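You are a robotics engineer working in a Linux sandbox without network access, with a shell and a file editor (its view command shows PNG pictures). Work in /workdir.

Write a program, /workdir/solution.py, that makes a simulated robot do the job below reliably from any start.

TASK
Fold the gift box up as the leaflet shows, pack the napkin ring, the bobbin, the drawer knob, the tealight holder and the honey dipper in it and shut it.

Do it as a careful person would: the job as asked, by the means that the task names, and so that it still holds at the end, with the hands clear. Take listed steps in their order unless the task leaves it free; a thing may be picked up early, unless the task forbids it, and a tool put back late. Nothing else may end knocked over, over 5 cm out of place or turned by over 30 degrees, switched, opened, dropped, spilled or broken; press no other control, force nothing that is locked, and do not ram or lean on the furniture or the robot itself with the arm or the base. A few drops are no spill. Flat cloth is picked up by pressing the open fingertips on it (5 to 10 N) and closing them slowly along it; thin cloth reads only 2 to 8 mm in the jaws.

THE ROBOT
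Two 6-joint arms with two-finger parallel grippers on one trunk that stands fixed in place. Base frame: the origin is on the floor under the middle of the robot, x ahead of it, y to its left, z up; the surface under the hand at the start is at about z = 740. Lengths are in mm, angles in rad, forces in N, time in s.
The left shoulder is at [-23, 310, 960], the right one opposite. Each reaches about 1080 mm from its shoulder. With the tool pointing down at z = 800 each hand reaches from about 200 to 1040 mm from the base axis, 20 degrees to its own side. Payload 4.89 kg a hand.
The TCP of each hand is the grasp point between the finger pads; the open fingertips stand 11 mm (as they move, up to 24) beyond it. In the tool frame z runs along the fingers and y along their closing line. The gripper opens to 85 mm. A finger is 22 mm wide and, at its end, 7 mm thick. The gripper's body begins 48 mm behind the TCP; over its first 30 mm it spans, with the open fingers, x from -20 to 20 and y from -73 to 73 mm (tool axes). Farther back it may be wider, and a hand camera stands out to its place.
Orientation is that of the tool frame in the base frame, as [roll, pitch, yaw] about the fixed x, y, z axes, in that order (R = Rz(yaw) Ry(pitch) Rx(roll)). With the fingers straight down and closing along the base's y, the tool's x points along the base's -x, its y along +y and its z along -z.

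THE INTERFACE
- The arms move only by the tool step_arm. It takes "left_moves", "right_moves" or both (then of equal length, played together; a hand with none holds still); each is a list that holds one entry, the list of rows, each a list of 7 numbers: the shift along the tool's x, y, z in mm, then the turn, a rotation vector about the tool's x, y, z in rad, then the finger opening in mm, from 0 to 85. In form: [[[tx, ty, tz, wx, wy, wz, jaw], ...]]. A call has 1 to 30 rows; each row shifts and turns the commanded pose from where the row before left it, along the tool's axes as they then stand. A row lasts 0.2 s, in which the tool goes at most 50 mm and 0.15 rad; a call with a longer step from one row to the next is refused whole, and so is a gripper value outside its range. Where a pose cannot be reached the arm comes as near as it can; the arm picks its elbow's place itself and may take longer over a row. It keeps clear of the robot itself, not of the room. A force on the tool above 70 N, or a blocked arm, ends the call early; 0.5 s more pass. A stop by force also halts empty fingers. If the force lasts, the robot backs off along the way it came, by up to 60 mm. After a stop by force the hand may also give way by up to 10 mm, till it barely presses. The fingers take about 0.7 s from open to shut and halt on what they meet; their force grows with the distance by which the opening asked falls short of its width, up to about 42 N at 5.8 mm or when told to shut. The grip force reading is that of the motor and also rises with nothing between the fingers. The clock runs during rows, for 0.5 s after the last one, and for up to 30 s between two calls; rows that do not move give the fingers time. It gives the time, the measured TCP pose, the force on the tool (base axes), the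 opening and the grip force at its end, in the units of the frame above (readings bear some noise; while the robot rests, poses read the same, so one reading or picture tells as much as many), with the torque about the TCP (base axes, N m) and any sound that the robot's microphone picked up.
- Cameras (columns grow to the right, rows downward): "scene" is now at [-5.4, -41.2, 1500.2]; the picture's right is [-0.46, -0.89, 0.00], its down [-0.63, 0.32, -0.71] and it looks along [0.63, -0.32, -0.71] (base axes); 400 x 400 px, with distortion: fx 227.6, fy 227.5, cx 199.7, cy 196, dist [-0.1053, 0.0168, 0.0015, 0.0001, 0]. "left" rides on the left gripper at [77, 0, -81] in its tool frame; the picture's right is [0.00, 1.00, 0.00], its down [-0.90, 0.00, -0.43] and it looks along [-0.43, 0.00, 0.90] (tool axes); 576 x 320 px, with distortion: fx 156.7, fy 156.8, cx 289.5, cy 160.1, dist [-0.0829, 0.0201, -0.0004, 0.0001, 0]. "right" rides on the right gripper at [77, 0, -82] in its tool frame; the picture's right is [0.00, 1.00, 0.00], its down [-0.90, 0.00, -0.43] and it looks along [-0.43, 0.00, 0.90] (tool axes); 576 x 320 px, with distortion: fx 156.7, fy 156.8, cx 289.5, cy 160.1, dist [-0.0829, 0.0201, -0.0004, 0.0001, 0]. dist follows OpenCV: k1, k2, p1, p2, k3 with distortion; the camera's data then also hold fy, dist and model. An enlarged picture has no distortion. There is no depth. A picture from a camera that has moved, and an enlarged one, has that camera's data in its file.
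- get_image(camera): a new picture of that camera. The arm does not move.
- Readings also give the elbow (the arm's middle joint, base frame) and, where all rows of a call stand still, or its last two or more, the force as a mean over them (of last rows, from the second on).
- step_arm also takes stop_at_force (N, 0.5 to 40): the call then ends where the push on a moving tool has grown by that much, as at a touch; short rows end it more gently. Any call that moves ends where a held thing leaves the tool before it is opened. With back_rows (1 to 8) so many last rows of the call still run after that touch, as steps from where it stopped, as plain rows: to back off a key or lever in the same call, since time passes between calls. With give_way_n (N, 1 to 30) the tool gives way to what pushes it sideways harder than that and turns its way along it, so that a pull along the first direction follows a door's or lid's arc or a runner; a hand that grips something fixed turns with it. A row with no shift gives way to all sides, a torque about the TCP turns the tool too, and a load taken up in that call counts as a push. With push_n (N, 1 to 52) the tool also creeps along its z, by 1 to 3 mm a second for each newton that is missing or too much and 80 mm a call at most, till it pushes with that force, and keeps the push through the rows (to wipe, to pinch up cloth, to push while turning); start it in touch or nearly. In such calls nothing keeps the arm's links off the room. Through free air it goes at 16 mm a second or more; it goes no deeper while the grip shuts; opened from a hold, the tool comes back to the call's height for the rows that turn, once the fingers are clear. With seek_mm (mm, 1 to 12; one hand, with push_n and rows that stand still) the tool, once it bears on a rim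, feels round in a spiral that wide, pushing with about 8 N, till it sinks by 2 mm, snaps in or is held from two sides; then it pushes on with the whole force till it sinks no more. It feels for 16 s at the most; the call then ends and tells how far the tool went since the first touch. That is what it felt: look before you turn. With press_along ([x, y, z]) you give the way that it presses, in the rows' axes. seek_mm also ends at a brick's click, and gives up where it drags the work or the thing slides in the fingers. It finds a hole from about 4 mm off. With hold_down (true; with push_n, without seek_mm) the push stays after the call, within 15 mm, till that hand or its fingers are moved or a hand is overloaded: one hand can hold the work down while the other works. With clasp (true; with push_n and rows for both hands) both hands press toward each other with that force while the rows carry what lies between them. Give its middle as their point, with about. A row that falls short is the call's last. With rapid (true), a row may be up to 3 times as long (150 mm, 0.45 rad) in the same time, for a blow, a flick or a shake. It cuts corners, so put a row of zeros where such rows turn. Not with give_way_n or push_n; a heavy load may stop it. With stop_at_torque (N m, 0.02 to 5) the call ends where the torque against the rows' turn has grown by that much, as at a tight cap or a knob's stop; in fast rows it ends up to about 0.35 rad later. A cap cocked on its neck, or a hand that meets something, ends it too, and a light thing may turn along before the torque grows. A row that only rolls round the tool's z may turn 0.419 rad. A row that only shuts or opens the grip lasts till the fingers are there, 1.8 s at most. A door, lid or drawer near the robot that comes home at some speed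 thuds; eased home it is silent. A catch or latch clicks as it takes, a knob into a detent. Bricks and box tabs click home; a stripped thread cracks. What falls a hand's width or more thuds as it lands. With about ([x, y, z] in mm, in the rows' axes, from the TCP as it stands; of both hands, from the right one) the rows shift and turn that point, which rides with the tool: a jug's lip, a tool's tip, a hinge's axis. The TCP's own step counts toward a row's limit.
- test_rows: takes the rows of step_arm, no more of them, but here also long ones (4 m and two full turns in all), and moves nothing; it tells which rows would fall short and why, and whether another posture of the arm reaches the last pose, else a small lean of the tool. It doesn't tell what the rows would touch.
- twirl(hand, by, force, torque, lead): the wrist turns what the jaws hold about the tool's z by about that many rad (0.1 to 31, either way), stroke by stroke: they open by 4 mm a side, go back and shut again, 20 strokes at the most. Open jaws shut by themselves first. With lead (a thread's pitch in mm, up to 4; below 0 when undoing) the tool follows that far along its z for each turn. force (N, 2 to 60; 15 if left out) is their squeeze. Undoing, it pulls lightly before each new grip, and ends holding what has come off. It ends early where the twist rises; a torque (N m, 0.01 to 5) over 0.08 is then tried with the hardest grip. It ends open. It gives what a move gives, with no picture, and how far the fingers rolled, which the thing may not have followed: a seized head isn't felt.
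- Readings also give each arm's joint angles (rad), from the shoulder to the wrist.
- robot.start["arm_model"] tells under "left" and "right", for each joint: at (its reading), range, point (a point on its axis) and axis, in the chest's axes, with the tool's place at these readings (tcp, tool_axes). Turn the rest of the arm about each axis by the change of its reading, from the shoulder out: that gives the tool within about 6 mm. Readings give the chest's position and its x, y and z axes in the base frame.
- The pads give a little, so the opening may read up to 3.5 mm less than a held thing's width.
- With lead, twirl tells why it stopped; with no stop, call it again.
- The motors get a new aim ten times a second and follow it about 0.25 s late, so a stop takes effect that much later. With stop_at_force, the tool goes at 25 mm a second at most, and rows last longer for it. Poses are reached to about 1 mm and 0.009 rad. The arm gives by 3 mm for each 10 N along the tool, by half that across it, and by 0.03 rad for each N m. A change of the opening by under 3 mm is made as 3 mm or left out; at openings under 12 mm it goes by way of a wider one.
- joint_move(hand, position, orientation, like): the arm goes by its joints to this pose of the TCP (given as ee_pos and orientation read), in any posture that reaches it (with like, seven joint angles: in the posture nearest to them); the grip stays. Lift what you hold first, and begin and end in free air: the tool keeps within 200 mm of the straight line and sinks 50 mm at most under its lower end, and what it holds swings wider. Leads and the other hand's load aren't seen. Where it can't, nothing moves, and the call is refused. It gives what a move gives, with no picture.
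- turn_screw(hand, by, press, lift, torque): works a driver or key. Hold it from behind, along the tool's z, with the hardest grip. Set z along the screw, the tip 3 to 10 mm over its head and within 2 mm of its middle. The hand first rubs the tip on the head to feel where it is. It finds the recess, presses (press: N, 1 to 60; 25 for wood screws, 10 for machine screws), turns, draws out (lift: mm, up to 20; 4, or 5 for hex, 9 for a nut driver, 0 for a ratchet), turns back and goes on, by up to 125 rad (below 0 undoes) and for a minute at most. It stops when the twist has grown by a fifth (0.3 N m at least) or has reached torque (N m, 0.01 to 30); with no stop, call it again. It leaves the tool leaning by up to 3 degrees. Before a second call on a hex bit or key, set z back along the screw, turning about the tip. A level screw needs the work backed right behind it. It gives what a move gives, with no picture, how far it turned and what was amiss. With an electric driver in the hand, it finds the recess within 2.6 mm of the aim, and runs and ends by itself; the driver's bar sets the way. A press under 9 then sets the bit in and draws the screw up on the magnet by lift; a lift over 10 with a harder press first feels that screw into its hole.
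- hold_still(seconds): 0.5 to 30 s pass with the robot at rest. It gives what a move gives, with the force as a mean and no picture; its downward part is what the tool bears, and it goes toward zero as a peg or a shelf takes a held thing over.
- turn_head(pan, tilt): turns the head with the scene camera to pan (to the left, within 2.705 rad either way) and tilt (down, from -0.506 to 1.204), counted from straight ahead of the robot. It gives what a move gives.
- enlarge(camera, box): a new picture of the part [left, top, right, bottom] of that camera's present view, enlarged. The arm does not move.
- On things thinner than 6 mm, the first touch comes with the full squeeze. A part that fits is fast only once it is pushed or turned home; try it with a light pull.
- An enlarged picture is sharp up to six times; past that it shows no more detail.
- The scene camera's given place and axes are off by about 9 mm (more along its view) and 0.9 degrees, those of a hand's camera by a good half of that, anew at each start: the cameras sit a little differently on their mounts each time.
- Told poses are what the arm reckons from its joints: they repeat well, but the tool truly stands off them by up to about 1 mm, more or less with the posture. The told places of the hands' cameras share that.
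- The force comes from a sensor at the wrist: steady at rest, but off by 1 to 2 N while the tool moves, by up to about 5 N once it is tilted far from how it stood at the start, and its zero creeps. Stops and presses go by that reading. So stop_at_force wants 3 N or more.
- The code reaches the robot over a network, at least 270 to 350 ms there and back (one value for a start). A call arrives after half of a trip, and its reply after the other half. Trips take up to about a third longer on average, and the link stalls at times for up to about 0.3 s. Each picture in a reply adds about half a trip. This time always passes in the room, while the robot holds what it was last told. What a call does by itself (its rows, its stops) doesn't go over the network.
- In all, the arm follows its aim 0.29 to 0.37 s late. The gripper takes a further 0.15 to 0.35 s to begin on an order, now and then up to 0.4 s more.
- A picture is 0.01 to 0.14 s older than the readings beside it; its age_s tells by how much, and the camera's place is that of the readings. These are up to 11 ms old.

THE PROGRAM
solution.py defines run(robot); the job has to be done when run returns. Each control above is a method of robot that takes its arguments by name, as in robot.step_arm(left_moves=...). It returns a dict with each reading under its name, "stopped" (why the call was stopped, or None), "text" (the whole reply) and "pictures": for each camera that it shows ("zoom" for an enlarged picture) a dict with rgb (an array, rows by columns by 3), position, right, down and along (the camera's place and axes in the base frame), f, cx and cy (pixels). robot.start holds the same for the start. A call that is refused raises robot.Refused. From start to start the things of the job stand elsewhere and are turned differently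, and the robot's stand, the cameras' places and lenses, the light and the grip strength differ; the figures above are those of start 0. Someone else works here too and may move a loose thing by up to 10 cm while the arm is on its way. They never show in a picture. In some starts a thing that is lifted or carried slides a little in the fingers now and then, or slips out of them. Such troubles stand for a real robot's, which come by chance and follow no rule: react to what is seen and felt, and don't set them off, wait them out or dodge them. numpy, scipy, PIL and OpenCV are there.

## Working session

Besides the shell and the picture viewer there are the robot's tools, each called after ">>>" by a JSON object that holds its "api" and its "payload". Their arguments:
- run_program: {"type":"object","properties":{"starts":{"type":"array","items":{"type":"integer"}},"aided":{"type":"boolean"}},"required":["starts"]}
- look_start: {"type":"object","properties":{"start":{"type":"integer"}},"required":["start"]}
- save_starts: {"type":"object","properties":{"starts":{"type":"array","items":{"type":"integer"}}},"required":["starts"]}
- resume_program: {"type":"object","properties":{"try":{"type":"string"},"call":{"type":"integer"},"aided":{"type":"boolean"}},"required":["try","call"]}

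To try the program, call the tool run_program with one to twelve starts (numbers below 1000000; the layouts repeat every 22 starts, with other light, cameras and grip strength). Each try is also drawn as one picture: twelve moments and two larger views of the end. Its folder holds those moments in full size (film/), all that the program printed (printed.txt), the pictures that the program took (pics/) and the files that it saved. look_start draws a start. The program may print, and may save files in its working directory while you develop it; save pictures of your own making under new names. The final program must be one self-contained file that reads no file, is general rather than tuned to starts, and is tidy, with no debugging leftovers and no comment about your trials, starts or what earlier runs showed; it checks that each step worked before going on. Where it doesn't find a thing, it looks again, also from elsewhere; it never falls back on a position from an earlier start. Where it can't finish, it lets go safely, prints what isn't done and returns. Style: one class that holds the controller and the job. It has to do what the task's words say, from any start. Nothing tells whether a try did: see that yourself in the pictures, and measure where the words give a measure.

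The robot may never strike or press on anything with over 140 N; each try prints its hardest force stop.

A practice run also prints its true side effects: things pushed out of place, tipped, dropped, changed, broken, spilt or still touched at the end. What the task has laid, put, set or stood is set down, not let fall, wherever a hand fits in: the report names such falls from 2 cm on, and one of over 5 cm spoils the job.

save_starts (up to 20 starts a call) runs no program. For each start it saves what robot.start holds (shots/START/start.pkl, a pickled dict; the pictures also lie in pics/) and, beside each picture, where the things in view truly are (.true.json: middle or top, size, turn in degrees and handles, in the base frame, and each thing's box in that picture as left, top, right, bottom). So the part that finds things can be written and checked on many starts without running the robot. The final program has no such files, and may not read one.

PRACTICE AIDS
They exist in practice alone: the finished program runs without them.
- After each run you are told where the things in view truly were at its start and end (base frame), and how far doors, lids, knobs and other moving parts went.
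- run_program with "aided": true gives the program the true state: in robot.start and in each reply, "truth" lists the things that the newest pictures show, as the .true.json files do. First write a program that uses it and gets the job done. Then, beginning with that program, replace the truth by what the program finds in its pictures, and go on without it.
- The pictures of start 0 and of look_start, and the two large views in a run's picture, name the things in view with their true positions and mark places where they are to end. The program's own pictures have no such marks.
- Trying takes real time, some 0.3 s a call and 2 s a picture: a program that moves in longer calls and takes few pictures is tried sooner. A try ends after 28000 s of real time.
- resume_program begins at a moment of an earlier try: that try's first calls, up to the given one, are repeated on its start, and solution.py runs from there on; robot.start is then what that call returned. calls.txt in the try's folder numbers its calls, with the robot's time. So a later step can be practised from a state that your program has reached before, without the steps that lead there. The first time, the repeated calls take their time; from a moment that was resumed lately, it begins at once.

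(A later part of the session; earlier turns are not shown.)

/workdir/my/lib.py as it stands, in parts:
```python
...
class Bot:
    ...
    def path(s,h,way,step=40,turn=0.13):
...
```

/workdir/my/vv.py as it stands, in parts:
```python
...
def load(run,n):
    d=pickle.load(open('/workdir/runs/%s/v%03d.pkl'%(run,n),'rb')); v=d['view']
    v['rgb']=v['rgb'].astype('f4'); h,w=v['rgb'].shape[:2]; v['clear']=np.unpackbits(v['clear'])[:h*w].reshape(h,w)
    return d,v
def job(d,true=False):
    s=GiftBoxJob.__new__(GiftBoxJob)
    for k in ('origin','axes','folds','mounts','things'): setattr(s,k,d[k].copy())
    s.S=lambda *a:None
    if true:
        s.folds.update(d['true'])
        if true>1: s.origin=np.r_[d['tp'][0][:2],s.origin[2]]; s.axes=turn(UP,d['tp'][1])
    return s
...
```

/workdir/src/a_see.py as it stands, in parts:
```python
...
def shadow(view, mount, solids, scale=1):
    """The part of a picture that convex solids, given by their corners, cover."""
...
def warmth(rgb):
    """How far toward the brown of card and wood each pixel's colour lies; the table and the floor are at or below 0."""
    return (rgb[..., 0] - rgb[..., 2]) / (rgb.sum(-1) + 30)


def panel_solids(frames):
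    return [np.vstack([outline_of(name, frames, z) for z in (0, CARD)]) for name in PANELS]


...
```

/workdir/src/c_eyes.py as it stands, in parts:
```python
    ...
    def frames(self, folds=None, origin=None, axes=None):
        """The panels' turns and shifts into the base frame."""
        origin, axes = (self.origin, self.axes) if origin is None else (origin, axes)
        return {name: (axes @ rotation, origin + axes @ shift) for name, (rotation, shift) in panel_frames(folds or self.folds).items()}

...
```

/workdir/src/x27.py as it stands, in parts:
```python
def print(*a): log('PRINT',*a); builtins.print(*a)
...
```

```bash
cd /workdir/src; cat c_fold.py
```

```text
    # ----- folding -----

    def prise(self, hand, crease, width, axes, push, top=45):
        """Lifts a flat panel by friction on its edge, so that it stays a little way up; returns its crease as felt."""
        point, out, _ = crease
        at = functools.partial(beside, crease, axes)
        self.stroke(hand, (40, at(width + 7, 12)), (8, at(width + 7, 3)))
        inland = self.overhang(point + width * out) < -5
        on_table = inland and self.stroke(hand, (1.5, at(width + 7, -7)), stop_at_force=3)
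        floor = self.pose(hand)[0][2] - TIP - point[2] - 1.2 if on_table else -0.8
        self.S('floor %.1f' % floor)
        for _ in range(4):
            short = push / 3
            self.stroke(hand, (10, at(width + 6, floor)), (4, at(width - short, floor)))
            short += np.clip((push - self.force(hand) @ out) / 1.7, -5, 8)
            self.stroke(hand, (3, at(width - short, floor)))
            self.S('push')
            if self.force(hand) @ out < 0.25 * push:    # it is up already and has given way
                return crease
            error = (self.pose(hand)[0] - crease[0]) @ out - 9 - width
            crease, short = (crease[0] + error * out, out, UP), short + error
            at = functools.partial(beside, crease, axes)
            self.stroke(hand, (20, *[at((width - short) * cos(a), floor + (width - 0.7 * short) * sin(a))
                                     for a in (4, 10, 17, 25, 0.76 * top, top)]))
            self.S('t45')
            lifted = self.force(hand) @ out > 0.25 * push
            self.stroke(hand, (12, at(0.75 * width, 0.6 * width), at(width + 4, 0.3 * width), at(width + 4, 1)))
            self.S('rest')
            if lifted:
                return crease
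        raise Trouble("a panel could not be lifted off the table")

    def overhang(self, point):
        """How far a place stands out over the table's front edge."""
        normal, offset = self.edge
        return offset - normal @ (self.origin + self.axes @ point)

    def fold_panel(self, name, top, dwell):
        """Raises a side, a wing or the flap and folds it over to the angle top, from where it springs back."""
        width, push, spots = (48.1, 23, BASE_SPOTS) if "side" in name else (40.3, 28, LID_SPOTS)
        radius, sweeps = width - 11, [{**self.lid_held_flat(), name: angle} for angle in (self.folds[name], 90, 140)]
        creases = [crease_of(name, along=along) for along in (0, -35, 35)]
        hanging = [crease for crease in creases if self.overhang(crease[0] + width * crease[1]) > 22]
        if hanging:
            def from_below(option):
                crease, axes = option
                start = touching(crease[0] + crease[1] * (width + 16) - 14 * UP, axes, UP - crease[1])
                return [self.clear_of(start), start, *pushing(crease, radius, (60, top - 15), axes)]
            options = [(crease, leaning(heading_of(crease[1]) + swing, 35, spin))
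                       for crease, swing, spin in itertools.product(hanging, (0, 30, -30), (180, 0, 90, -90))]
            hand, (crease, axes) = self.set_up(from_below, options, spots, 45, sweeps)
            start = from_below((crease, axes))[1]
            legs = [(35, start), (10, shifted(start, -24 * crease[1])), (8, *pushing(crease, radius, range(0, 90, 11), axes))]
        else:
            def from_above(option):
                start = beside(*option, width + 7, 0)
                return [self.clear_of(start), start, *pushing(option[0], radius, (90, top), option[1])]
            options = [(crease, tool_axes(-UP, x=way * crease[1])) for crease in creases for way in (1, -1)]
            hand, (crease, axes) = self.set_up(from_above, options, spots, 48, sweeps)
            if self.folds[name] < 30:
                crease = self.prise(hand, crease, width * cos(self.folds[name]), axes, push)
            at = functools.partial(beside, crease, axes)
            legs = [(30, at(width + 4, 1)), (6, *[at(width * cos(a) - 5, width * (sin(a) - 0.3)) for a in (19, 28, 37, 46, 55)]),
                    (8, at(0.3 * width, 0.85 * radius))]
        self.stroke(hand, *legs, (8, *pushing(crease, radius, [*range(90, top, 11), top], axes)))
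        self.S('top')
        if dwell:
            self.call("hold_still", seconds=dwell)
        back = pushing(crease, radius, range(top - 20, 50, -20), axes)
        self.stroke(hand, (16, *back), (30, hover(back[-1], 90)))
        self.S('back')
        self.inspect({name: 0.53 * top, **{ear: -42 for ear in PANELS if PANELS[ear][0] == name}}, crease_of(name)[0][1])

    def press_base(self):
        """Brings the base back to the table when it has stayed rocked up."""
        options = list(itertools.product(range(0, 360, 30), (0, 15, 30), (0, 90, -90, 180)))
        ends = [touching(np.array([0, 20, 12]), leaning(*angles)) for angles in options]
        hand, index = self.choose([[hover(end, 190), end] for end in ends], [tilt / 5 for _, tilt, _ in options])
        self.travel({hand: hover(ends[index], 190), OTHER[hand]: self.resting(OTHER[hand])})
        self.stroke(hand, (30, hover(ends[index], 85)))
        self.lower(hand, ends[index])
        self.S('base pressed')
        self.stroke(hand, (30, hover(ends[index], 190)))

    def fold_ear(self, name, top):
        """Leans the side out so that its ear clears the card below, creases the ear and sets the side square."""
        point, out, _ = crease_of(name)
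        corner, inward = np.sign(point) * [96.5, 98, 0], -np.sign(point) * X
        first = int(min(self.folds[name], 0)) - 20

        def swung(option, angle):
            normal = cos(angle) * inward - sin(angle) * out
            lean, high = np.interp(angle, [0, 100, 150], [12, 20, 0]), np.interp(angle, [0, 120], [8, 18])
            slant = turn(Y, -option[1] * np.interp(angle, [100, 150], [1, 0.5]))
            axes = slant @ tool_axes(sin(lean) * normal - cos(lean) * UP, x=option[0] * inward)
            return pushing((corner + high * UP, out, inward), 42, [angle], axes)[0]

        def poses(option):
            axes = turn(Y, -option[1] / 2) @ tool_axes(-UP, x=option[0] * inward)
            inside = touching(corner - 70 * out + 22 * inward + 30 * UP + option[1] / 8 * X, axes, -inward)
            return [hover(inside), inside, *[swung(option, a) for a in (first, 45, 90, 130, top)]]
        spots = [(x, -np.sign(point[1]) * y) for x in (-40, 0, 40) for y in (0, 35, 70)]
        options = list(itertools.product((1, -1), (0, 12, 22)))    # which way round, and the slant toward the robot
        hand, way = self.set_up(poses, options, spots, 35, [{}, {name: 90}, {name: 140}], lambda option: option[1] / 2.5)
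        inside, outside = poses(way)[1:3]
        self.stroke(hand, (30, inside), (7, shifted(inside, -26 * inward)), (20, inside),
                    (45, hover(inside), hover(outside)), (12, outside),
                    (14, *[swung(way, a) for a in (*range(first + 15, top, 18), top)]))
        self.S('top')
        back = [swung(way, a) for a in np.linspace(top - 20, 0.55 * top - 25, 4)]
        away = touching(corner - 28 * out - 20 * inward + 34 * UP, inside[1], inward)
        self.stroke(hand, (20, *back), (45, hover(back[-1]), hover(away)), (35, away),
                    (7, shifted(away, 20.5 * inward)), (20, away), (45, hover(away)))
        self.S('off')
        self.inspect({name: 0.55 * top, PANELS[name][0]: 90}, 0)

    def fold_front_wall(self):
        """Stands the front wall up, rolls its inner wall down over the ears and clicks its tabs home."""
        crease, flat = crease_of("front wall"), self.folds["wall top"] < 25

        def poses(option):
            axes = tool_axes(-UP, x=option[0] * Y)
            raising = [beside(crease, axes, *place) for place in ((108, 75), (108, 0), (0, 85), (-40, 35), (50, 115))]
            rolling = [astride(crease, option[1], *place, 40, 85) for place in ((52, 80), (48, 30), (34, 23))]
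            turning = between(raising[-1], rolling[:1], 100)[2::3]
            tucking = [rolled(crease, option[1], 70), nipping(crease, option[1], 11, 18, -19)]
            return (raising + turning) * flat + rolling + tucking
        hand, (first, way) = self.set_up(poses, list(itertools.product((1, -1), repeat=2)), REAR_SPOTS, 42)
        if flat:
            crease = self.raise_front_wall(hand, crease, tool_axes(-UP, x=first * Y))
        if crease and self.roll_inner_wall(hand, crease, way):
            locked = "front wall", "wall top", "inner wall", "right front ear", "left front ear"
            self.folds.update(dict.fromkeys(locked, 90))
        self.inspect({"front wall": self.folds["front wall"]}, 0)

    def raise_front_wall(self, hand, crease, axes):
        """Stands the front wall up and bends its top over; returns its crease as felt if that worked."""
        point, out, _ = crease
        if self.folds["front wall"] < 20:
            point = self.prise(hand, (point + 50 * out, out, UP), 51, axes, 21, 41)[0] - 50 * out
        at = functools.partial(beside, (point, out), axes)
        by_edge = [at(95 * cos(a), 95 * sin(a) - np.interp(a, [5, 30, 55], [9, 6, 5])) for a in (5, 8, 11, *range(15, 56, 5))]
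        by_face = [at(radius * cos(a), radius * sin(a)) for a, radius in ((62, 90), (70, 90), (79, 89), (88, 88))]
        self.stroke(hand, (8, *by_edge), (10, *by_face)); self.S('up')
        # Pushed close to the wall's top first, the card breaks at the lower of the two creases there.
        self.stroke(hand, (6, at(0, 80), at(-4, 69), at(-14, 63), at(-24, 55.5))); self.S('near')
        self.stroke(hand, (12, at(-10, 66), at(2, 74), at(2, 89)),
                    (6, *[at(2 - 41 * sin(a), 47.8 + 41 * cos(a)) for a in (15, 30, 45, 60, 73, 85)])); self.S('over')
        for back in (3.5, 7, 1):    # the ears must lie flat against the wall, or the inner wall lands on them
            self.stroke(hand, (2, at(back - 41, 51.4))); self.S('back')
            down = [at(back - 22 - radius * sin(a), 47.8 + radius * cos(a)) for a, radius in ((95, 20), (110, 21), (125, 22), (140, 23), (147, 25))]
            self.stroke(hand, (3, *down), stop_at_force=26)
            bent = self.pose(hand)[0][2] < 45 + TIP
            if bent:
                self.S('down')
                self.call("hold_still", seconds=4)
                break
            self.S('stopped')
        self.stroke(hand, (14, at(-40, 50), at(-20, 70), at(10, 90), at(50, 115))); self.S('off')
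        self.folds.update({"front wall": 52, "wall top": 57 if bent else 24, "inner wall": 28})
        return (point - out, out, UP) if bent else None

    def roll_inner_wall(self, hand, crease, way):
        """Takes the front wall between the fingers and rolls the inner wall down; returns whether its tabs clicked."""
        at, nip = functools.partial(astride, crease, way), functools.partial(nipping, crease, way)
        clicks = self.clicks
        self.stroke(hand, (25, at(52, 80, 40, 85), at(48, 30, 40, 85)),
                    (8, *[at(*place, 40, 85) for place in ((34, 23), (24, 26), (12, 33), (1, 38))]),
                    (4, at(1, 42, 40, 72), at(1, 42, 40, 60), at(1, 40, 40, 55)))
        self.S('on')
        self.stroke(hand, (4, *[rolled(crease, way, a) for a in range(70, 151, 8)]))
        self.S('rolled')
        self.call("hold_still", seconds=2)
        nips = [nip(inside, 18, -15) for inside in (22, 18, 14, 11)]
        self.stroke(hand, (4, *nips, *[(*nips[-1][:2], 0)] * 3)); self.S('nipped')
        # Rocking walks the tabs over the base into their slots.
        for high, lean in itertools.product((22.5, 22.5, 18, 18), (-4, -19)):
            if self.clicks - clicks < 2:
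                self.stroke(hand, (1.5, *[(*nip(7.5, high + 0.15 * lean, lean)[:2], 0)] * 2)); self.S('rock %d' % lean)
        wide = (*nip(8, 20, 0)[:2], 30)
        if self.clicks == clicks:
            self.stroke(hand, (5, *[rolled(crease, way, a) for a in range(150, 69, -16)], at(1, 42, 40, 85)),
                        (12, at(24, 26, 40, 85), at(48, 30, 40, 85), at(52, 80, 40, 85)))
            self.folds["inner wall"] = 50
            return False
        top = touching(crease[0] + [0, 4.2, 48.5], wide[1])
        self.stroke(hand, (4, *[(*self.aimed(hand)[:2], 30)] * 3, wide)); self.S('open')
        self.stroke(hand, (25, hover(wide, 66), *[hover(top, 66)] * 4), (8, shifted(top, 4 * UP)), (2, shifted(top, -11 * UP)))
        self.S('pressed')
        self.stroke(hand, (15, hover(top, 90)))
        self.S('off')
        return True

    def free_wings(self):
        """The lid's wings that the fingers can get around, since they are off the table or stand out over its edge."""
        lifted = self.folds["back wall"] + self.folds["lid"] > 10
        return [name for name in ("right lid wing", "left lid wing") if lifted or self.folds[name] > 60
                or self.overhang(crease_of(name)[0] + 40 * crease_of(name)[1]) > 28]

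    def raise_lid(self, top, dwell):
        """Stands the lid up by a wing, which creases the back wall, and eases it back to where it rests."""
        def pinch(option, angle, jaw, back=0):
            name, way, along, slant, swivel = option
            side, begun = np.sign(PANELS[name][1][0]), min(1, abs(angle - first) / 35)
            bent = self.folds["lid"] + begun * (6 - self.folds["lid"])
            folds = {name: max(self.folds[name], 45), "back wall": angle - bent, "lid": bent}
            rotation, shift = panel_frames(folds)[name]
            axes = rotation @ turn(UP, side * (slant + swivel * begun)) @ tool_axes(-side * X, y=way * UP)
            return rotation @ [side * 117, along, CARD / 2] + shift - (8 + back) * axes[:, 2], axes, jaw

        def poses(option):
            return [pinch(option, first, wide, 60), *[pinch(option, a, 30) for a in np.linspace(first, top, 6)], pinch(option, 46, wide, 60)]
        first, flat = self.folds["back wall"] + self.folds["lid"], self.folds["left lid wing"] < 60
        wide = 80 if flat else 30
        options = list(itertools.product(self.free_wings(), (1, -1), (225, 285), (-10, 0, 15, 30, 45), (0, 28)))
        sweeps = [{}] + [{"back wall": 0.85 * angle, "lid": 0.15 * angle} for angle in np.linspace(40, top + 10, 7)]
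        hand, option = self.set_up(poses, options, FRONT_SPOTS, 25, sweeps, lambda option: abs(option[3]) / 15 + option[4] / 6)
        self.S('option %s' % (option,))
        at = functools.partial(pinch, option)
        self.stroke(hand, (20, *[at(first, jaw, -0.3 * min(jaw, 60) * flat) for jaw in np.linspace(wide, 0, 7)], at(first, 0))); self.S('pinched')
        self.stroke(hand, (30, *[at(a, 0) for a in (first + 4, *np.arange(first + 10, top - 6, 8), top - 6, top)])); self.S('up!')
        self.call("hold_still", seconds=dwell)
        self.stroke(hand, (30, *[at(a, 0) for a in range(top - 8, 45, -8)], at(46, wide), at(46, wide), at(46, wide, 60))); self.S('off')
        self.folds[option[0]] = max(self.folds[option[0]], 22)
        self.inspect({"back wall": 33}, 100)

    def shut_lid(self):
        """One hand brings the lid over and backs the box; the other tucks the flap in and presses the lid home."""
        def behind(option, angle, radius):
            spin, swing = option
            tilt, steep = np.interp(angle, [60, 130], [45, 30]), max(angle, 45)
            across = upward(180 - tilt)
            axes = turn(across, swing) @ leaning(90, tilt, spin)
            hinge = crease_of("back wall")[0] + 47.9 * upward(min(angle, 90))
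            point = hinge + 193 * upward(angle) + 1.5 * upward(angle - 90)
            thick = 7 * np.clip(0.5 + 3 * across @ upward(steep + 90), 0, 1)
            place = point - (193 - radius) * upward(steep) - (40 + thick) * across - tip_length(80) * axes[:, 2]
            return place, axes, 80

        def upward(angle):
            return cos(angle) * Y + sin(angle) * UP

        def tucking(axes, lid, angle, further=0):
            return shifted(pushing(crease_of("lid flap", {"back wall": 90, "lid": lid}), 100 - lid, [angle], axes)[0], further * Y)

        def backing(axes):
            return touching(np.array([0, -104, 40]), axes, Y)

        def pressing(axes, y, z):
            return touching(np.array([0, y, z]), axes)
        self.let_go()
        backs = list(itertools.product((90, -90), (0, 20, -20, 35, -35)))
        fronts = [turn(Y, swing) @ leaning(270, 30, spin) for spin, swing in itertools.product((0, 180), (0, 20, -20, 35, -35))]
        back_ways = [[shifted(behind(option, 24, 165), 60 * Y + 90 * UP), shifted(behind(option, 24, 165), 60 * Y),
                      *[behind(option, *step) for step in ((24, 165), (60, 165), (105, 165), (108, 65), (164, 69))]] for option in backs]
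        front_ways = [[hover(backing(axes), 90), backing(axes), tucking(axes, 70, 50), pressing(axes, -75, 50)] for axes in fronts]
        scores = []
        for hand in HANDS:
            for a, b in itertools.product(self.workable(hand, back_ways), self.workable(OTHER[hand], front_ways)):
                room = min(a[2], b[2], gaps(a[1][:, None], RADII, b[1][None], RADII).min())
                swing = abs(backs[a[0]][1]) + 100 * abs(fronts[b[0]][0, 2])
                scores += [(min(room, 24) - 0.2 * swing - a[3] - b[3], hand, a[0], b[0])] * int(room > 0)
        if not scores:
            raise Trouble("the two hands find no room to shut the lid")
        _, hand, back, front = max(scores)
        self.S('shut %s' % ((hand, backs[back], front, max(scores)[0]),))
        self.travel({hand: back_ways[back][0], OTHER[hand]: front_ways[front][0]})
        self.check_place()
        other, axes, at = OTHER[hand], fronts[front], functools.partial(behind, backs[back])
        self.stroke(other, (30, backing(axes)))
        over = (108, 65), (117, 65), (126, 65), (135, 66), (145, 67), (155, 68), (161, 69)
        self.stroke(hand, (25, *back_ways[back][1:3], *[at(a, 165) for a in range(33, 106, 9)]),
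                    (14, *[at(*step) for step in over]))
        self.folds.update({"back wall": 84, "lid": 60})
        before = shifted(tucking(axes, 70, 20), 18 * UP - 22 * Y)
        self.stroke(other, (20, shifted(backing(axes), -35 * Y), before))
        for further in (7, 10, 13):    # the box and both hands give a little as the flap is pushed in
            self.stroke(hand, (6, at(161, 69)))
            self.S('over')
            self.stroke(other, (15, *[tucking(axes, 70, a) for a in (20, 50)]),
                        (6, *[tucking(axes, 70, a, further * (a - 50) / 56) for a in (65, 80, 92, 100, 106)]))
            self.S('tucked')
            # The finger eases off only once the flap's edge is well inside.
            lids = (72, 74, 76, 78, 80, 82, 83, 85, 87, 87)
            self.play({hand: [at(93 + lid, 69) for lid in lids],
                       other: [tucking(axes, min(lid, 81), 106, np.interp(lid, [83, 87], [further, -1])) for lid in lids]})
            self.S('in %.1f' % (self.pose(hand)[0][2] - at(180, 69)[0][2]))
            self.stroke(other, (8, shifted(self.aimed(other), -24 * Y)), (25, pressing(axes, -130, 100), pressing(axes, -72, 100)))
            self.S('left')
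            self.stroke(other, (5, pressing(axes, -72, 49)), stop_at_force=18)
            self.S('home')
            # A flap that lies on the wall holds the lid higher.
            if contact(self.pose(other))[2] + self.force(other)[2] / 4 < 52.8:
                break
            self.stroke(other, (20, pressing(axes, -72, 150), before))
        else:
            raise Trouble("the flap does not go in behind the front wall")
        self.play({h: between(self.aimed(h), [shifted(self.aimed(h), 60 * UP)], 12) for h in HANDS})
        self.S('up')
        self.folds["back wall"] = 88
        self.inspect({"lid": 92, "lid flap": 86}, 0, X - 0.8 * UP)
```

```bash
cd /workdir/my; cat crop.py; python3 crop.py 097_start600014 69 84 73 95; cat /workdir/src/a_see.py
```

```text
from vv import *
ims=[]; run=None
for a in sys.argv[1:]:
    if '_' in a: run=a; continue
    d,v=load(run,int(a)); s=job(d,2); im=draw(v,s,False,mask=False)
    c=project(v,s.mounts[v['camera']],s.origin+[0,0,20]); r=v['f']*175/np.linalg.norm(v['place']-s.origin)
    M=np.array([[200/r,0,200-c[0]*200/r],[0,200/r,200-c[1]*200/r]]); im=cv2.warpAffine(im,M,(400,400),flags=cv2.INTER_CUBIC)
    cv2.putText(im,'%s %s'%(run[-2:],a),(4,14),0,.5,(0,255,255)); ims.append(im)
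print(v['rgb'].shape,v['f'])
mont(ims,4)
(320, 576, 3) 182.1
AROUND = unit([p for p in itertools.product((-1, 0, 1), repeat=3) if any(p)])


def camera_pose(view, mount):
    return view["place"] + view["axes"] @ mount[:3], view["axes"] @ Rotation.from_rotvec(mount[3:]).as_matrix()


def project(view, mount, points):
    """Columns and rows at which points show in a picture."""
    place, axes = camera_pose(view, mount)
    local = (points - place) @ axes
    return view["f"] * local[..., :2] / np.maximum(local[..., 2:], 5) + view["centre"]


def sample(image, pixels, border=0):
    pixels = np.clip(pixels, -1e4, 1e4).astype(np.float32)
    return cv2.remap(image, pixels[..., 0], pixels[..., 1], cv2.INTER_LINEAR, borderValue=border)


def shadow(view, mount, solids, scale=1):
    """The part of a picture that convex solids, given by their corners, cover."""
    place, axes = camera_pose(view, mount)
    mask = np.zeros(np.multiply(view["rgb"].shape[:2], scale), np.uint8)
    for corners in solids:
        corners = corners[(corners - place) @ axes[:, 2] > 12]
        if len(corners) > 2:
            pixels = (project(view, mount, corners) + 0.5) * scale - 0.5
            cv2.fillConvexPoly(mask, cv2.convexHull(np.round(8 * pixels).astype(np.int32)), 1, shift=3)
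    return mask


def warmth(rgb):
    """How far toward the brown of card and wood each pixel's colour lies; the table and the floor are at or below 0."""
    return (rgb[..., 0] - rgb[..., 2]) / (rgb.sum(-1) + 30)


def panel_solids(frames):
    return [np.vstack([outline_of(name, frames, z) for z in (0, CARD)]) for name in PANELS]


@functools.cache
def rim_points():
    """Points along the edges of both faces of each panel: its index, the point, and a point just further on."""
    rows = []
    for index, (*_, outline) in enumerate(PANELS.values()):
        for (a, b), z in itertools.product(zip(np.array(outline), np.roll(outline, 1, 0)), (0, CARD)):
            count = int(np.linalg.norm(b - a) / 4)
            for k in (np.arange(count) + 0.5) / max(count, 1):
                rows.append([index, *(a + k * (b - a)), z, *(a + k * (b - a) + unit(b - a)), z])
    rows = np.array(rows)
    return rows[:, 0].astype(int), rows[:, 1:4], rows[:, 4:]


def placed(frames, panels, points):
    rotations, shifts = (np.array([frames[name][k] for name in PANELS])[panels] for k in (0, 1))
    return np.einsum("nij,nj->ni", rotations, points) + shifts


def match_outline(view, mount, frames, reach):
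    """Pairs points on the box's outline with the card's edge, sought up to reach pixels off.

    Returns their indices among the rim points, outward normals and edge pixels, and how many points were sought.
    """
    panels, points, further = rim_points()
    pixels = project(view, mount, placed(frames, panels, points))
    along = project(view, mount, placed(frames, panels, further)) - pixels
    normals = unit(along[:, ::-1] * [1, -1] + 1e-9)
    cover = shadow(view, mount, panel_solids(frames), 3)

    def covered(offsets):
        return sample(cover, 3 * (pixels[:, None] + normals[:, None] * np.reshape(offsets, (-1, 1))) + 1, 1) > 0
    normals[covered([1.5])[:, 0]] *= -1
    keep = ~covered([0.6, 1.5, 3, 5]).any(1) & covered([-0.8, -1.5]).all(1) & (np.linalg.norm(along, axis=1) > 0.15)
    keep &= sample(view["clear"], pixels[:, None] + normals[:, None] * np.c_[[-3, 0, 3]]).all(1)
    index, pixels, normals = np.flatnonzero(keep), pixels[keep], normals[keep]
    if not len(index):
        return index, normals, pixels, 0
    steps = np.arange(-reach - 2, reach + 2.1, 0.5)
    lines = pixels[:, None] + normals[:, None] * steps[:, None]
    colours, clear = sample(view["rgb"], lines), sample(view["clear"], lines)
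    brown, warm = colours[..., 0] - colours[..., 2], warmth(colours)
    fall = brown[:, 2:-6] - brown[:, 6:-2]
    inner, outer = warm[:, :-8], warm[:, 8:]
    valid = (inner - outer > 0.07) & (inner > 0.08) & (outer < 0.09) & (clear[:, :-8] & clear[:, 8:] > 0)
    steps = steps[4:-4]
    peak = np.where(valid, fall * (1.3 - np.abs(steps) / reach), 0).argmax(1)
    near = np.abs(np.arange(len(steps)) - peak[:, None]) <= 4
    weights = np.maximum(fall - 0.5 * (fall * near).max(1, keepdims=True), 0) * near
    found = valid.any(1) & (weights.sum(1) > 0)
    offsets = (weights[found] @ steps) / weights[found].sum(1)
    return index[found], normals[found], pixels[found] + normals[found] * offsets[:, None], len(index)


CELL = 4.0
GRID = np.stack(np.meshgrid(np.arange(0, 1500, CELL), np.arange(-1100, 1100, CELL), indexing="ij"), -1)


def cell_of(points):
    """Column and row of level places on maps of the table."""
    return (np.asarray(points)[..., 1::-1] - GRID[0, 0, ::-1]) / CELL


def overhead(view, mount, height):
    """A picture laid onto the level plane at that height: its colours, and where the robot is not in the way."""
    points = np.dstack([GRID, np.full(GRID.shape[:2], height)])
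    pixels = project(view, mount, points)
    colours = sample(view["rgb"], pixels)
    steep = np.linalg.norm(GRID - view["place"][:2], axis=-1) < 2.2 * (view["place"][2] - height)
    return colours, (sample(view["clear"], pixels) > 0) & (colours.sum(-1) > 110) & steep


def footprint(folds, origin, axes, eye=None):
    """The cells of the table that the box covers, from above or as seen from eye."""
    mask = np.zeros(GRID.shape[:2], np.uint8)
    for corners in panel_solids(panel_frames(folds)):
        corners = corners @ axes.T + origin
        if eye is not None:
            corners = eye + (corners - eye) * (eye[2] - origin[2]) / np.maximum(eye[2] - corners[:, 2:], 50)
        cv2.fillConvexPoly(mask, cv2.convexHull(np.round(cell_of(corners)).astype(np.int32)), 1)
    return mask


def disc(radius):
    return cv2.getStructuringElement(cv2.MORPH_ELLIPSE, (2 * int(radius / CELL) + 1,) * 2)


def distance_from(mask):
    return CELL * cv2.distanceTransform((mask == 0).astype(np.uint8), cv2.DIST_L2, 5)


def search_box(views, mounts, folds, origin, headings):
    """Where the box, thought to be near origin, fits the pictures best: the share that agrees, origin and heading."""
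    votes = []
    for view in views:
        colours, seen = overhead(view, mounts[view["camera"]], origin[2])
        votes.append(np.pad(np.clip((warmth(colours) - 0.07) * 25, -1, 1) * seen, 120))
    column, row = np.round(cell_of(origin)).astype(int)
    best = (-np.inf,)
    for heading in headings:
        scores, total = 0, 0
        for view, vote in zip(views, votes):
            covered = np.pad(footprint(folds, origin, turn(UP, heading), view["place"]), 120)
            shape = covered[row:row + 241, column:column + 241]
            stencil = np.where(shape, 1.0, -1.0 * (distance_from(shape) < 40)).astype(np.float32)
            scores, total = scores + cv2.matchTemplate(vote, stencil, cv2.TM_CCORR), total + np.abs(stencil).sum()
        best = max(best, (scores.max() / total, heading, *np.unravel_index(scores.argmax(), scores.shape)))
    return best[0], np.r_[GRID[best[2:]], origin[2]], best[1]


def bare_table(maps, near):
    """For each map how much each cell looks like the table's top, from 0 to 1, its colour taken around near."""
    looks = []
    for colours, seen in maps:
        weight = cv2.GaussianBlur(seen.astype(np.float32), (0, 0), 1.2)
        tint = cv2.GaussianBlur(warmth(colours) * seen, (0, 0), 1.2) / np.maximum(weight, 0.01)
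        around = tint[near & seen & (tint < 0.06)]
        if len(around) > 300:
            looks.append(np.where(weight > 0.9, np.clip(1 - (tint - np.percentile(around, 30)) / 0.04, 0, 1), np.nan))
    return np.array(looks)


def strongest_edge(looks, skip, headings):
    """The straight line along which the table most clearly begins: its inward normal and offset."""
    slopes = np.stack(np.gradient(looks, axis=(1, 2)), -1)
    slopes = np.nansum(slopes, 0) / np.maximum(np.isfinite(slopes).sum(0), 1)
    strong = (np.linalg.norm(slopes, axis=-1) > 0.06) & ~skip
    best = (0,)
    for heading in headings:
        normal = np.array([cos(heading), sin(heading)])
        votes = np.bincount(np.round(GRID[strong] @ normal / 2 + 1000).astype(int), slopes[strong] @ normal)
        votes = np.convolve(votes, [1, 2, 3, 4, 3, 2, 1], "same")
        best = max(best, (votes.max(), heading, 2.0 * (votes.argmax() - 1000)))
    return np.array([cos(best[1]), sin(best[1]), 0]), best[2]


def smoothed(values, weights, sigma):
    weights = weights.astype(np.float32)
    total = cv2.GaussianBlur(weights, (0, 0), sigma)
    return cv2.GaussianBlur(values * weights, (0, 0), sigma) / np.maximum(total, 1e-4)


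def outlined(view, floor):
    """The pixels within sharp outlines on the box's floor, where the walls' shade makes colour a poor guide."""
    slope = np.hypot(*np.gradient(cv2.GaussianBlur(np.log(view["rgb"] + 15), (0, 0), 1), axis=(0, 1))).max(-1)
    edges = cv2.morphologyEx((slope > 0.04) * floor, cv2.MORPH_CLOSE, np.ones((3, 3)))
    contours = cv2.findContours(edges, cv2.RETR_EXTERNAL, cv2.CHAIN_APPROX_NONE)[0]
    filled = cv2.drawContours(0 * edges, contours, -1, 1, -1)
    return cv2.erode(filled, np.ones((5, 5))) > 0


def wood_in(view, mount, frames):
    """The pixels of a picture that show wood rather than the table or the card, and those where wood could show."""
    tint, light, solids = warmth(view["rgb"]), view["rgb"].sum(-1), panel_solids(frames)
    card, raised = shadow(view, mount, solids), [solid for solid in solids if np.ptp(solid[:, 2]) > 15]
    clear = (view["clear"] > 0) & (cv2.dilate(shadow(view, mount, raised), np.ones((7, 7))) == 0)
    inner = (cv2.erode(card, np.ones((7, 7))) > 0) & clear & (light > 110)
    bare = cv2.dilate(card, np.ones((7, 7))) == 0
    wood = tint > np.percentile(tint[(view["clear"] > 0) & (light > 110)], 10) + 0.09
    if raised:
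        middle = solids[0].mean(0)
        # The box's floor is judged only from close above.
        clear &= bare | (np.abs(view["place"] - middle) < [90, 90, 300]).all()
        wood = wood & bare | outlined(view, shadow(view, mount, [middle + 0.91 * (solids[0] - middle)]) * clear)
    elif inner.sum() > 200:
        plain = inner & (np.abs(tint - np.median(tint[inner])) < 0.025)
        for _ in range(2):
            usual = smoothed(light, plain, 14)
            plain &= light < 1.12 * usual
        wood &= bare | (tint > np.median(tint[inner]) + 0.04) | (light > 1.17 * usual) | (light < 0.45 * usual)
    return wood.astype(np.uint8), clear.astype(np.uint8)


def wooden_things(views, mounts, frames, height, area, known):
    """Place, size and colour of what shows as wood at that height in an area, apart from known capsules."""
    corner, size = GRID[area].min(0) - 40, np.ptp(GRID[area], axis=0) + 80
    grid = corner + np.stack(np.meshgrid(np.arange(0, size[0], 1.5), np.arange(0, size[1], 1.5), indexing="ij"), -1)
    points = np.dstack([grid, np.full(grid.shape[:2], height)])
    votes, seen, colours = 0, 0, 0
    for view in views:
        mount = mounts[view["camera"]]
        pixels, sight = project(view, mount, points), points - view["place"]
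        wood, clear = wood_in(view, mount, frames)
        weight = sample(clear, pixels) * unit(sight)[..., 2] ** 2 / np.linalg.norm(sight, axis=-1)
        wood = cv2.morphologyEx(wood, cv2.MORPH_CLOSE, np.ones((3, 3)))
        votes, seen = votes + weight * sample(wood.astype(np.float32), pixels), seen + weight
        colours = colours + weight[..., None] * sample(view["rgb"], pixels)
    mask, allowed = (votes > 0.6 * seen).astype(np.uint8), sample(area.astype(np.uint8), cell_of(grid))
    for ends, radius in known:
        cv2.line(mask, *np.round((ends[:, :2] - corner) / 1.5).astype(int)[:, ::-1].tolist(), 0, int(2 * (radius + 5) / 1.5))
    # A patch that runs into an unseen part is not whole, but a thing may well lie against the box.
    base = outline_of("base", frames)
    by_box = cv2.fillConvexPoly(0 * mask, np.round((base[:, :2] - corner) / 1.5).astype(np.int32)[:, ::-1], 1)
    cut = cv2.dilate((seen == 0).astype(np.uint8), np.ones((5, 5))) > cv2.dilate(by_box, np.ones((21, 21)))
    mask = cv2.morphologyEx(mask, cv2.MORPH_OPEN, cv2.getStructuringElement(cv2.MORPH_ELLIPSE, (3, 3)))
    patches = []
    for contour in cv2.findContours(mask, cv2.RETR_EXTERNAL, cv2.CHAIN_APPROX_NONE)[0]:
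        rows, columns = contour[:, 0, 1], contour[:, 0, 0]
        centre, sides, angle = cv2.minAreaRect(grid[rows, columns].astype(np.float32))
        whole = allowed[rows, columns].mean() > 0.8 and cut[rows, columns].mean() < 0.1
        if whole and 24 < max(sides) < 150 and 12 < min(sides) < 75:
            inside = cv2.drawContours(np.zeros_like(mask), [contour], -1, 1, -1) > 0
            patches.append({"centre": np.r_[centre, height], "length": max(sides) + 1.5, "width": min(sides) + 1.5,
                            "heading": angle + 90 * (sides[1] > sides[0]), "colour": np.median(colours[inside] / seen[inside, None], 0)})
    return patches


def unlikeness(name, patch):
    """How much a patch differs from a thing in size and colour; under 1 is a good likeness."""
    length, width, light, tint = THINGS[name]
    return np.linalg.norm([(patch["length"] - length - 7) / 16, (patch["width"] - width - 2) / 12,
                           np.log(patch["colour"].sum() / light) / 0.5, (warmth(patch["colour"]) - tint) / 0.12])


def capsule_of(name, centre, heading):
    """The ends and radius of a capsule around a thing, in the frame of its centre."""
    length, width = THINGS[name][:2]
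    return centre + np.outer([-0.5, 0.5], (length - width) * level(heading)), width / 2
```

View /workdir/my/a.png

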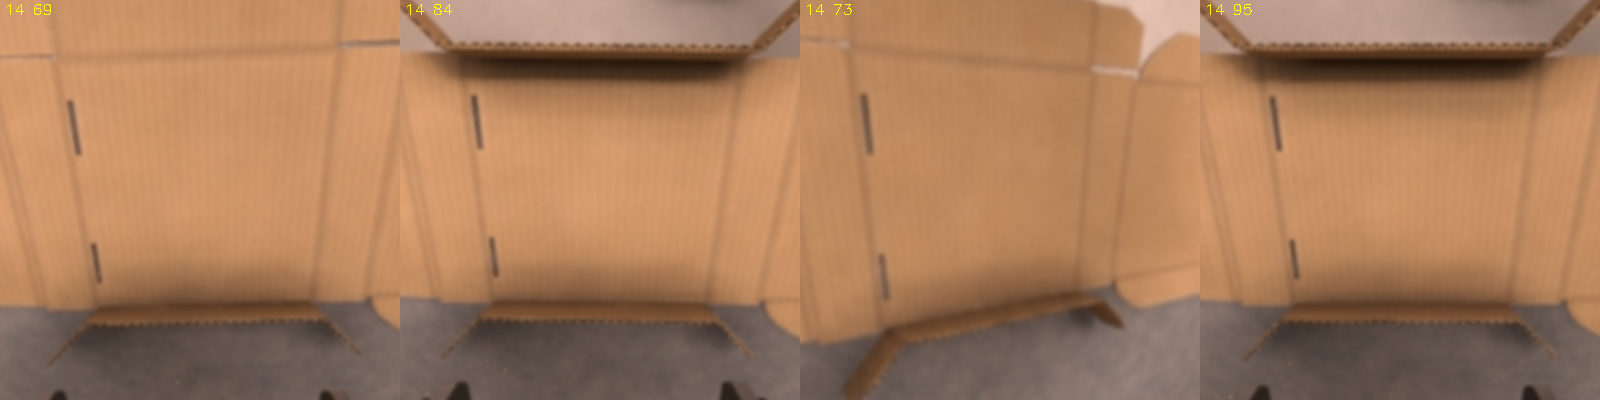

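```bash
cd /workdir/my; cat vv.py; ls; ls -d ../runs/*/ | while read d; do n=$(ls $d/v*.pkl 2>/dev/null | wc -l); [ $n -gt 15 ] && echo -n "$(basename $d):$n "; done; df -h /workdir | tail -1; nproc
```

```text
import sys,pickle,numpy as np,cv2
G={}
exec(''.join(open('/workdir/src/'+f).read() for f in ('a_head.py','a_see.py','b_motion.py','c_eyes.py','c_fold.py','d_move.py','e_job.py')),G)
globals().update(G)
def load(run,n):
    d=pickle.load(open('/workdir/runs/%s/v%03d.pkl'%(run,n),'rb')); v=d['view']
    v['rgb']=v['rgb'].astype('f4'); h,w=v['rgb'].shape[:2]; v['clear']=np.unpackbits(v['clear'])[:h*w].reshape(h,w)
    return d,v
def job(d,true=False):
    s=GiftBoxJob.__new__(GiftBoxJob)
    for k in ('origin','axes','folds','mounts','things'): setattr(s,k,d[k].copy())
    s.S=lambda *a:None
    if true:
        s.folds.update(d['true'])
        if true>1: s.origin=np.r_[d['tp'][0][:2],s.origin[2]]; s.axes=turn(UP,d['tp'][1])
    return s
def draw(v,s,lines=True,reach=6,mask=True):
    im=v['rgb'].copy()
    if mask: im[v['clear']==0]*=0.6
    im=np.ascontiguousarray(im.clip(0,255).astype('u1')[...,::-1]); m=s.mounts[v['camera']]; F=s.frames()
    if lines:
        k,n,e,c=match_outline(v,m,F,reach); pn,pt,_=rim_points(); px=project(v,m,placed(F,pn[k],pt[k]))
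        for name in PANELS: cv2.polylines(im,[np.round(project(v,m,outline_of(name,F))).clip(-3000,3000).astype('i4')],True,(255,160,0),1)
        for a,b in zip(px,e): cv2.circle(im,tuple(np.round(b).astype(int)),1,(0,255,0) if np.linalg.norm(a-b)<1.5 else (0,0,255),-1)
    return im
def mont(ims,cols=2,out='/workdir/my/a.png',scale=1):
    h=max(i.shape[0] for i in ims); w=max(i.shape[1] for i in ims)
    ims=[cv2.copyMakeBorder(i,0,h-i.shape[0],0,w-i.shape[1],0) for i in ims]; ims+=[ims[0]*0]*(-len(ims)%cols)
    im=np.vstack([np.hstack(ims[i:i+cols]) for i in range(0,len(ims),cols)])
    cv2.imwrite(out,cv2.resize(im,None,fx=scale,fy=scale,interpolation=cv2.INTER_AREA))
if __name__=='__main__':
    ims=[]; mode=sys.argv[1]; run=None
    for a in sys.argv[2:]:
        if '_' in a: run=a; continue
        d,v=load(run,int(a)); im=draw(v,job(d,mode.count('t')),'r' not in mode); cv2.putText(im,'%s %s'%(a,v['camera']),(4,14),0,.5,(0,255,255)); ims.append(im)
    mont(ims,2 if len(ims)<5 else 3,scale=1 if len(ims)<5 else .8)
072_start1.png
072_start3.png
L.pkl
S.pkl
a.png
avg.npy
b.png
coll.py
crop.py
dry.py
dry2.py
ds.py
e1.py
e10.py
e11.py
e12.py
e13.py
e14.py
e2.py
e3.py
e4.py
e5.py
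e6.py
e7.py
e8.py
e9.py
ends.py
f1.txt
f2.txt
feas.py
fitc.py
geom.py
hand0.png
hand1.png
hand2.png
hand3.png
inb.py
insp.py
j.py
jumps.py
lg.sh
lib.py
log.txt
map0.png
map1.png
maps.py
mk.sh
mont.py
p1.py
p2.py
p3.py
p4.py
p5.py
p6.py
p7.py
peers.py
scene0.png
scene1.png
seq.py
sh.sh
sheet.py
show.sh
sum.sh
t.py
t1.py
t10.py
t11.py
t12.py
t13.py
t14.py
t15.py
t16.py
t17.py
t18.py
t19.py
t2.py
t20.py
t21.py
t22.py
t23.py
t24.py
t25.py
t26.py
t5.py
t6.py
t7.py
t8.py
t9.py
vv.py
z.py
062_start1:39 062_start16:22 062_start4:24 063_start16:34 063_start4:51 064_start16:77 064_start4:59 067_start16:19 068_start0:70 068_start10:79 068_start19:71 068_start3:16 072_start1:66 072_start10:67 072_start19:70 072_start2:66 072_start3:33 072_start5:47 074_start1:74 074_start10:68 074_start12:78 074_start2:72 074_start4:70 074_start8:130 075_start1:41 076_start1:19 077_start0:51 077_start10:55 077_start12:53 077_start3:52 077_start4:51 077_start8:48 078_start0:106 078_start1:98 078_start10:85 078_start12:78 078_start4:81 078_start8:91 079_start24:114 079_start25:76 079_start27:75 079_start28:76 079_start29:44 079_start31:70 079_start33:48 079_start35:69 079_start36:80 079_start37:68 082_start35:21 086_start38:77 086_start39:76 086_start40:83 086_start41:73 086_start42:78 086_start43:70 086_start44:67 086_start45:89 086_start46:88 086_start51:75 086_start55:73 086_start57:82 087_start47:78 087_start48:80 087_start49:75 087_start50:78 087_start52:77 087_start53:71 087_start54:81 087_start56:76 087_start58:83 087_start59:72 087_start67:87 087_start73:87 089_start112:107 089_start113:99 089_start114:123 089_start115:143 089_start116:106 089_start117:103 089_start118:102 089_start119:96 090_start500020:153 090_start500021:127 090_start500022:96 090_start500023:132 090_start500024:134 090_start500025:86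 090_start500026:158 090_start500027:142 090_start500028:148 090_start500029:107 090_start500030:138 090_start500031:127 091_start500025:41 092_start500027:70 093_start500023:37 094_start500031:82 095_start500031:56 097_start600008:97 097_start600009:96 097_start600010:168 097_start600011:200 097_start600012:100 097_start600013:286 097_start600014:46 097_start600015:92 /dev/vda        252G   11G   71G  14% /
2
```

```bash
cd /workdir/my; cat > col.py <<'E'
from vv import *
import glob,os
rows=[]
for dd in sorted(glob.glob('/workdir/runs/0[6-9]*')):
    fs=sorted(glob.glob(dd+'/v*.pkl'))
    if len(fs)<15 or int(fs[0][-7:-4])>3: continue
    run=os.path.basename(dd); acc={}
    for f in fs[:12]:
        try: d,v=load(run,int(f[-7:-4]))
        except Exception as e: continue
        if not d.get('tp'): continue
        s=job(d,2); m=s.mounts[v['camera']]
        card=shadow(v,m,panel_solids(s.frames())); ok=(v['clear']>0)
        inner=(cv2.erode(card,np.ones((9,9)))>0)&ok
        ring=(cv2.dilate(card,np.ones((51,51)))>0)&(cv2.dilate(card,np.ones((13,13)))==0)&ok&(v['rgb'].sum(-1)>110)
        if inner.sum()<300 or ring.sum()<300: continue
        w=warmth(v['rgb'])
        acc.setdefault(v['camera'],[]).append([*np.median(v['rgb'][inner],0),np.median(w[inner]),*np.percentile(w[ring],[15,50,75]),np.percentile(w[ok&(v['rgb'].sum(-1)>110)],10)])
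    for c,a in acc.items(): rows.append((run,c,np.median(a,0)))
pickle.dump(rows,open('col.pkl','wb'))
seen=set(); R=[]
for r in rows:
    k=(r[0].split('_')[1],r[1])
    if k not in seen: seen.add(k); R.append(r)
A=np.array([r[2] for r in R]); np.set_printoptions(precision=3,suppress=True,linewidth=200)
print(len(R)); print(np.percentile(A,[0,5,25,50,75,95,100],axis=0))
for r in sorted(R,key=lambda r:r[2][5])[:6]+sorted(R,key=lambda r:r[2][5])[-12:]: print(r[0],r[1],r[2])
print(np.corrcoef(A[:,3],A[:,5]))
E
python3 col.py
```

```text
219
[[139.5   119.     87.5     0.086  -0.096  -0.062  -0.059  -0.066]
 [149.9   131.45   99.4     0.098  -0.058  -0.045  -0.038  -0.048]
 [164.25  141.5   109.      0.116  -0.037  -0.03   -0.02   -0.035]
 [175.5   152.    118.      0.124  -0.029  -0.02   -0.006  -0.024]
 [187.5   161.5   126.      0.132  -0.02   -0.01    0.012  -0.015]
 [201.    172.6   135.05    0.147  -0.005   0.014   0.031   0.   ]
 [223.5   190.5   149.      0.211   0.061   0.081   0.091   0.062]]
087_start50 left [172.5   159.5   129.5     0.086  -0.067  -0.062  -0.059  -0.066]
089_start113 right [148.5   138.    111.      0.089  -0.065  -0.06   -0.056  -0.062]
090_start500021 right [157.    143.    116.5     0.091  -0.066  -0.06   -0.057  -0.064]
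090_start500026 right [146.    134.5   108.5     0.09   -0.064  -0.058  -0.039  -0.063]
089_start115 left [182.5   164.    135.      0.096  -0.058  -0.053  -0.05   -0.057]
097_start600012 left [181.5   166.5   134.      0.094  -0.057  -0.053  -0.05   -0.056]
086_start45 scene [169.    144.    111.5     0.129  -0.023   0.014   0.026  -0.014]
090_start500028 scene [194.5   167.5   128.5     0.128  -0.02    0.015   0.027  -0.015]
062_start4 scene [161.5   134.5   102.      0.139  -0.012   0.016   0.027  -0.006]
079_start31 scene [199.    163.    120.5     0.153   0.004   0.017   0.044   0.01 ]
079_start33 scene [171.5   145.5   111.      0.131  -0.017   0.017   0.027  -0.011]
090_start500030 scene [186.5   158.5   119.      0.139  -0.01    0.02    0.037  -0.002]
087_start67 scene [156.5   141.5   101.5     0.137  -0.052   0.026   0.037   0.   ]
087_start59 right [197.5   153.75  115.      0.166   0.017   0.026   0.042   0.02 ]
087_start73 left [195.    156.    111.      0.17    0.022   0.026   0.03    0.023]
087_start48 scene [200.    164.    122.      0.152   0.003   0.028   0.042   0.007]
097_start600014 left [195.    140.5    97.      0.211   0.061   0.066   0.069   0.062]
087_start56 scene [200.    152.5   107.5     0.189   0.045   0.081   0.091   0.05 ]
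[[1.    0.872]
 [0.872 1.   ]]
```

```bash
cd /workdir/my; cat > col2.py <<'E'
from vv import *
import glob,os
np.set_printoptions(precision=3,suppress=True,linewidth=200)
rows=pickle.load(open('col.pkl','rb')); ref={(r[0],r[1]):r[2] for r in rows}
out={}; seen=set()
for run in sorted({r[0] for r in rows}):
    if run.split('_')[1] in seen: continue
    seen.add(run.split('_')[1])
    for n in (1,2,3):
        try: d,v=load(run,n)
        except Exception: continue
        c=v['camera']
        if (run,c) not in ref: continue
        ok=(v['clear']>0)&(v['rgb'].sum(-1)>110); w=warmth(v['rgb'])[ok]
        out.setdefault(c,[]).append((run,np.percentile(w,[5,10,20,30,50])-(ref[run,c][3]-0.124)))
for c,a in out.items():
    A=np.array([x[1] for x in a]); print(c,len(A)); print(np.percentile(A,[0,5,50,95,100],axis=0))
# spread within a run
for run in ('097_start600014','087_start50','087_start56','097_start600015'):
    acc={}
    for f in sorted(glob.glob('/workdir/runs/%s/v*.pkl'%run))[:40]:
        d,v=load(run,int(f[-7:-4]))
        if not d.get('tp'): continue
        s=job(d,2); F=s.frames(); card=shadow(v,s.mounts[v['camera']],[x for x in panel_solids(F) if np.ptp(x[:,2])<8]); inner=(cv2.erode(card,np.ones((9,9)))>0)&(v['clear']>0)
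        if inner.sum()>300: m=np.median(v['rgb'][inner],0); acc.setdefault(v['camera'],[]).append([m.sum(),warmth(m),m[1]/m.sum()])
    for c,a in acc.items(): print(run,c,len(a),np.percentile(a,[0,50,100],axis=0).T.ravel())
E
python3 col2.py
```

```text
scene 73
[[-0.033 -0.027 -0.022 -0.015  0.006]
 [-0.032 -0.026 -0.021 -0.014  0.011]
 [-0.027 -0.022 -0.015  0.001  0.019]
 [-0.021 -0.013  0.004  0.015  0.024]
 [-0.012 -0.003  0.01   0.02   0.033]]
left 73
[[-0.033 -0.031 -0.028 -0.026 -0.021]
 [-0.032 -0.03  -0.027 -0.025 -0.006]
 [-0.029 -0.026 -0.023 -0.02   0.003]
 [-0.026 -0.023 -0.017 -0.003  0.009]
 [-0.024 -0.022 -0.008 -0.001  0.011]]
right 73
[[-0.033 -0.029 -0.015 -0.006 -0.001]
 [-0.032 -0.028 -0.009 -0.004  0.002]
 [-0.026 -0.022 -0.003  0.001  0.01 ]
 [-0.02  -0.001  0.002  0.006  0.031]
 [-0.014  0.001  0.005  0.009  0.043]]
097_start600014 scene 2 [354.    362.5   371.      0.125   0.126   0.128   0.342   0.342   0.342]
097_start600014 left 26 [354.    423.    466.      0.207   0.211   0.216   0.324   0.325   0.326]
097_start600014 right 12 [294.    388.    434.      0.134   0.138   0.157   0.337   0.341   0.343]
087_start50 scene 2 [385.    390.    395.      0.108   0.108   0.108   0.342   0.342   0.343]
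087_start50 left 25 [399.    481.    524.      0.082   0.085   0.096   0.344   0.345   0.347]
087_start50 right 13 [328.    392.    474.      0.111   0.118   0.123   0.341   0.343   0.344]
087_start56 scene 2 [458.    460.    462.      0.189   0.189   0.189   0.331   0.332   0.332]
087_start56 left 25 [375.    454.    525.      0.134   0.138   0.146   0.338   0.339   0.341]
087_start56 right 12 [393.    447.5   519.      0.119   0.122   0.128   0.341   0.342   0.344]
097_start600015 scene 2 [342.    361.    380.      0.12    0.122   0.124   0.345   0.345   0.345]
097_start600015 left 19 [404.    493.    565.      0.112   0.12    0.129   0.341   0.342   0.344]
097_start600015 right 19 [319.    420.    461.      0.116   0.12    0.13    0.339   0.341   0.342]
```

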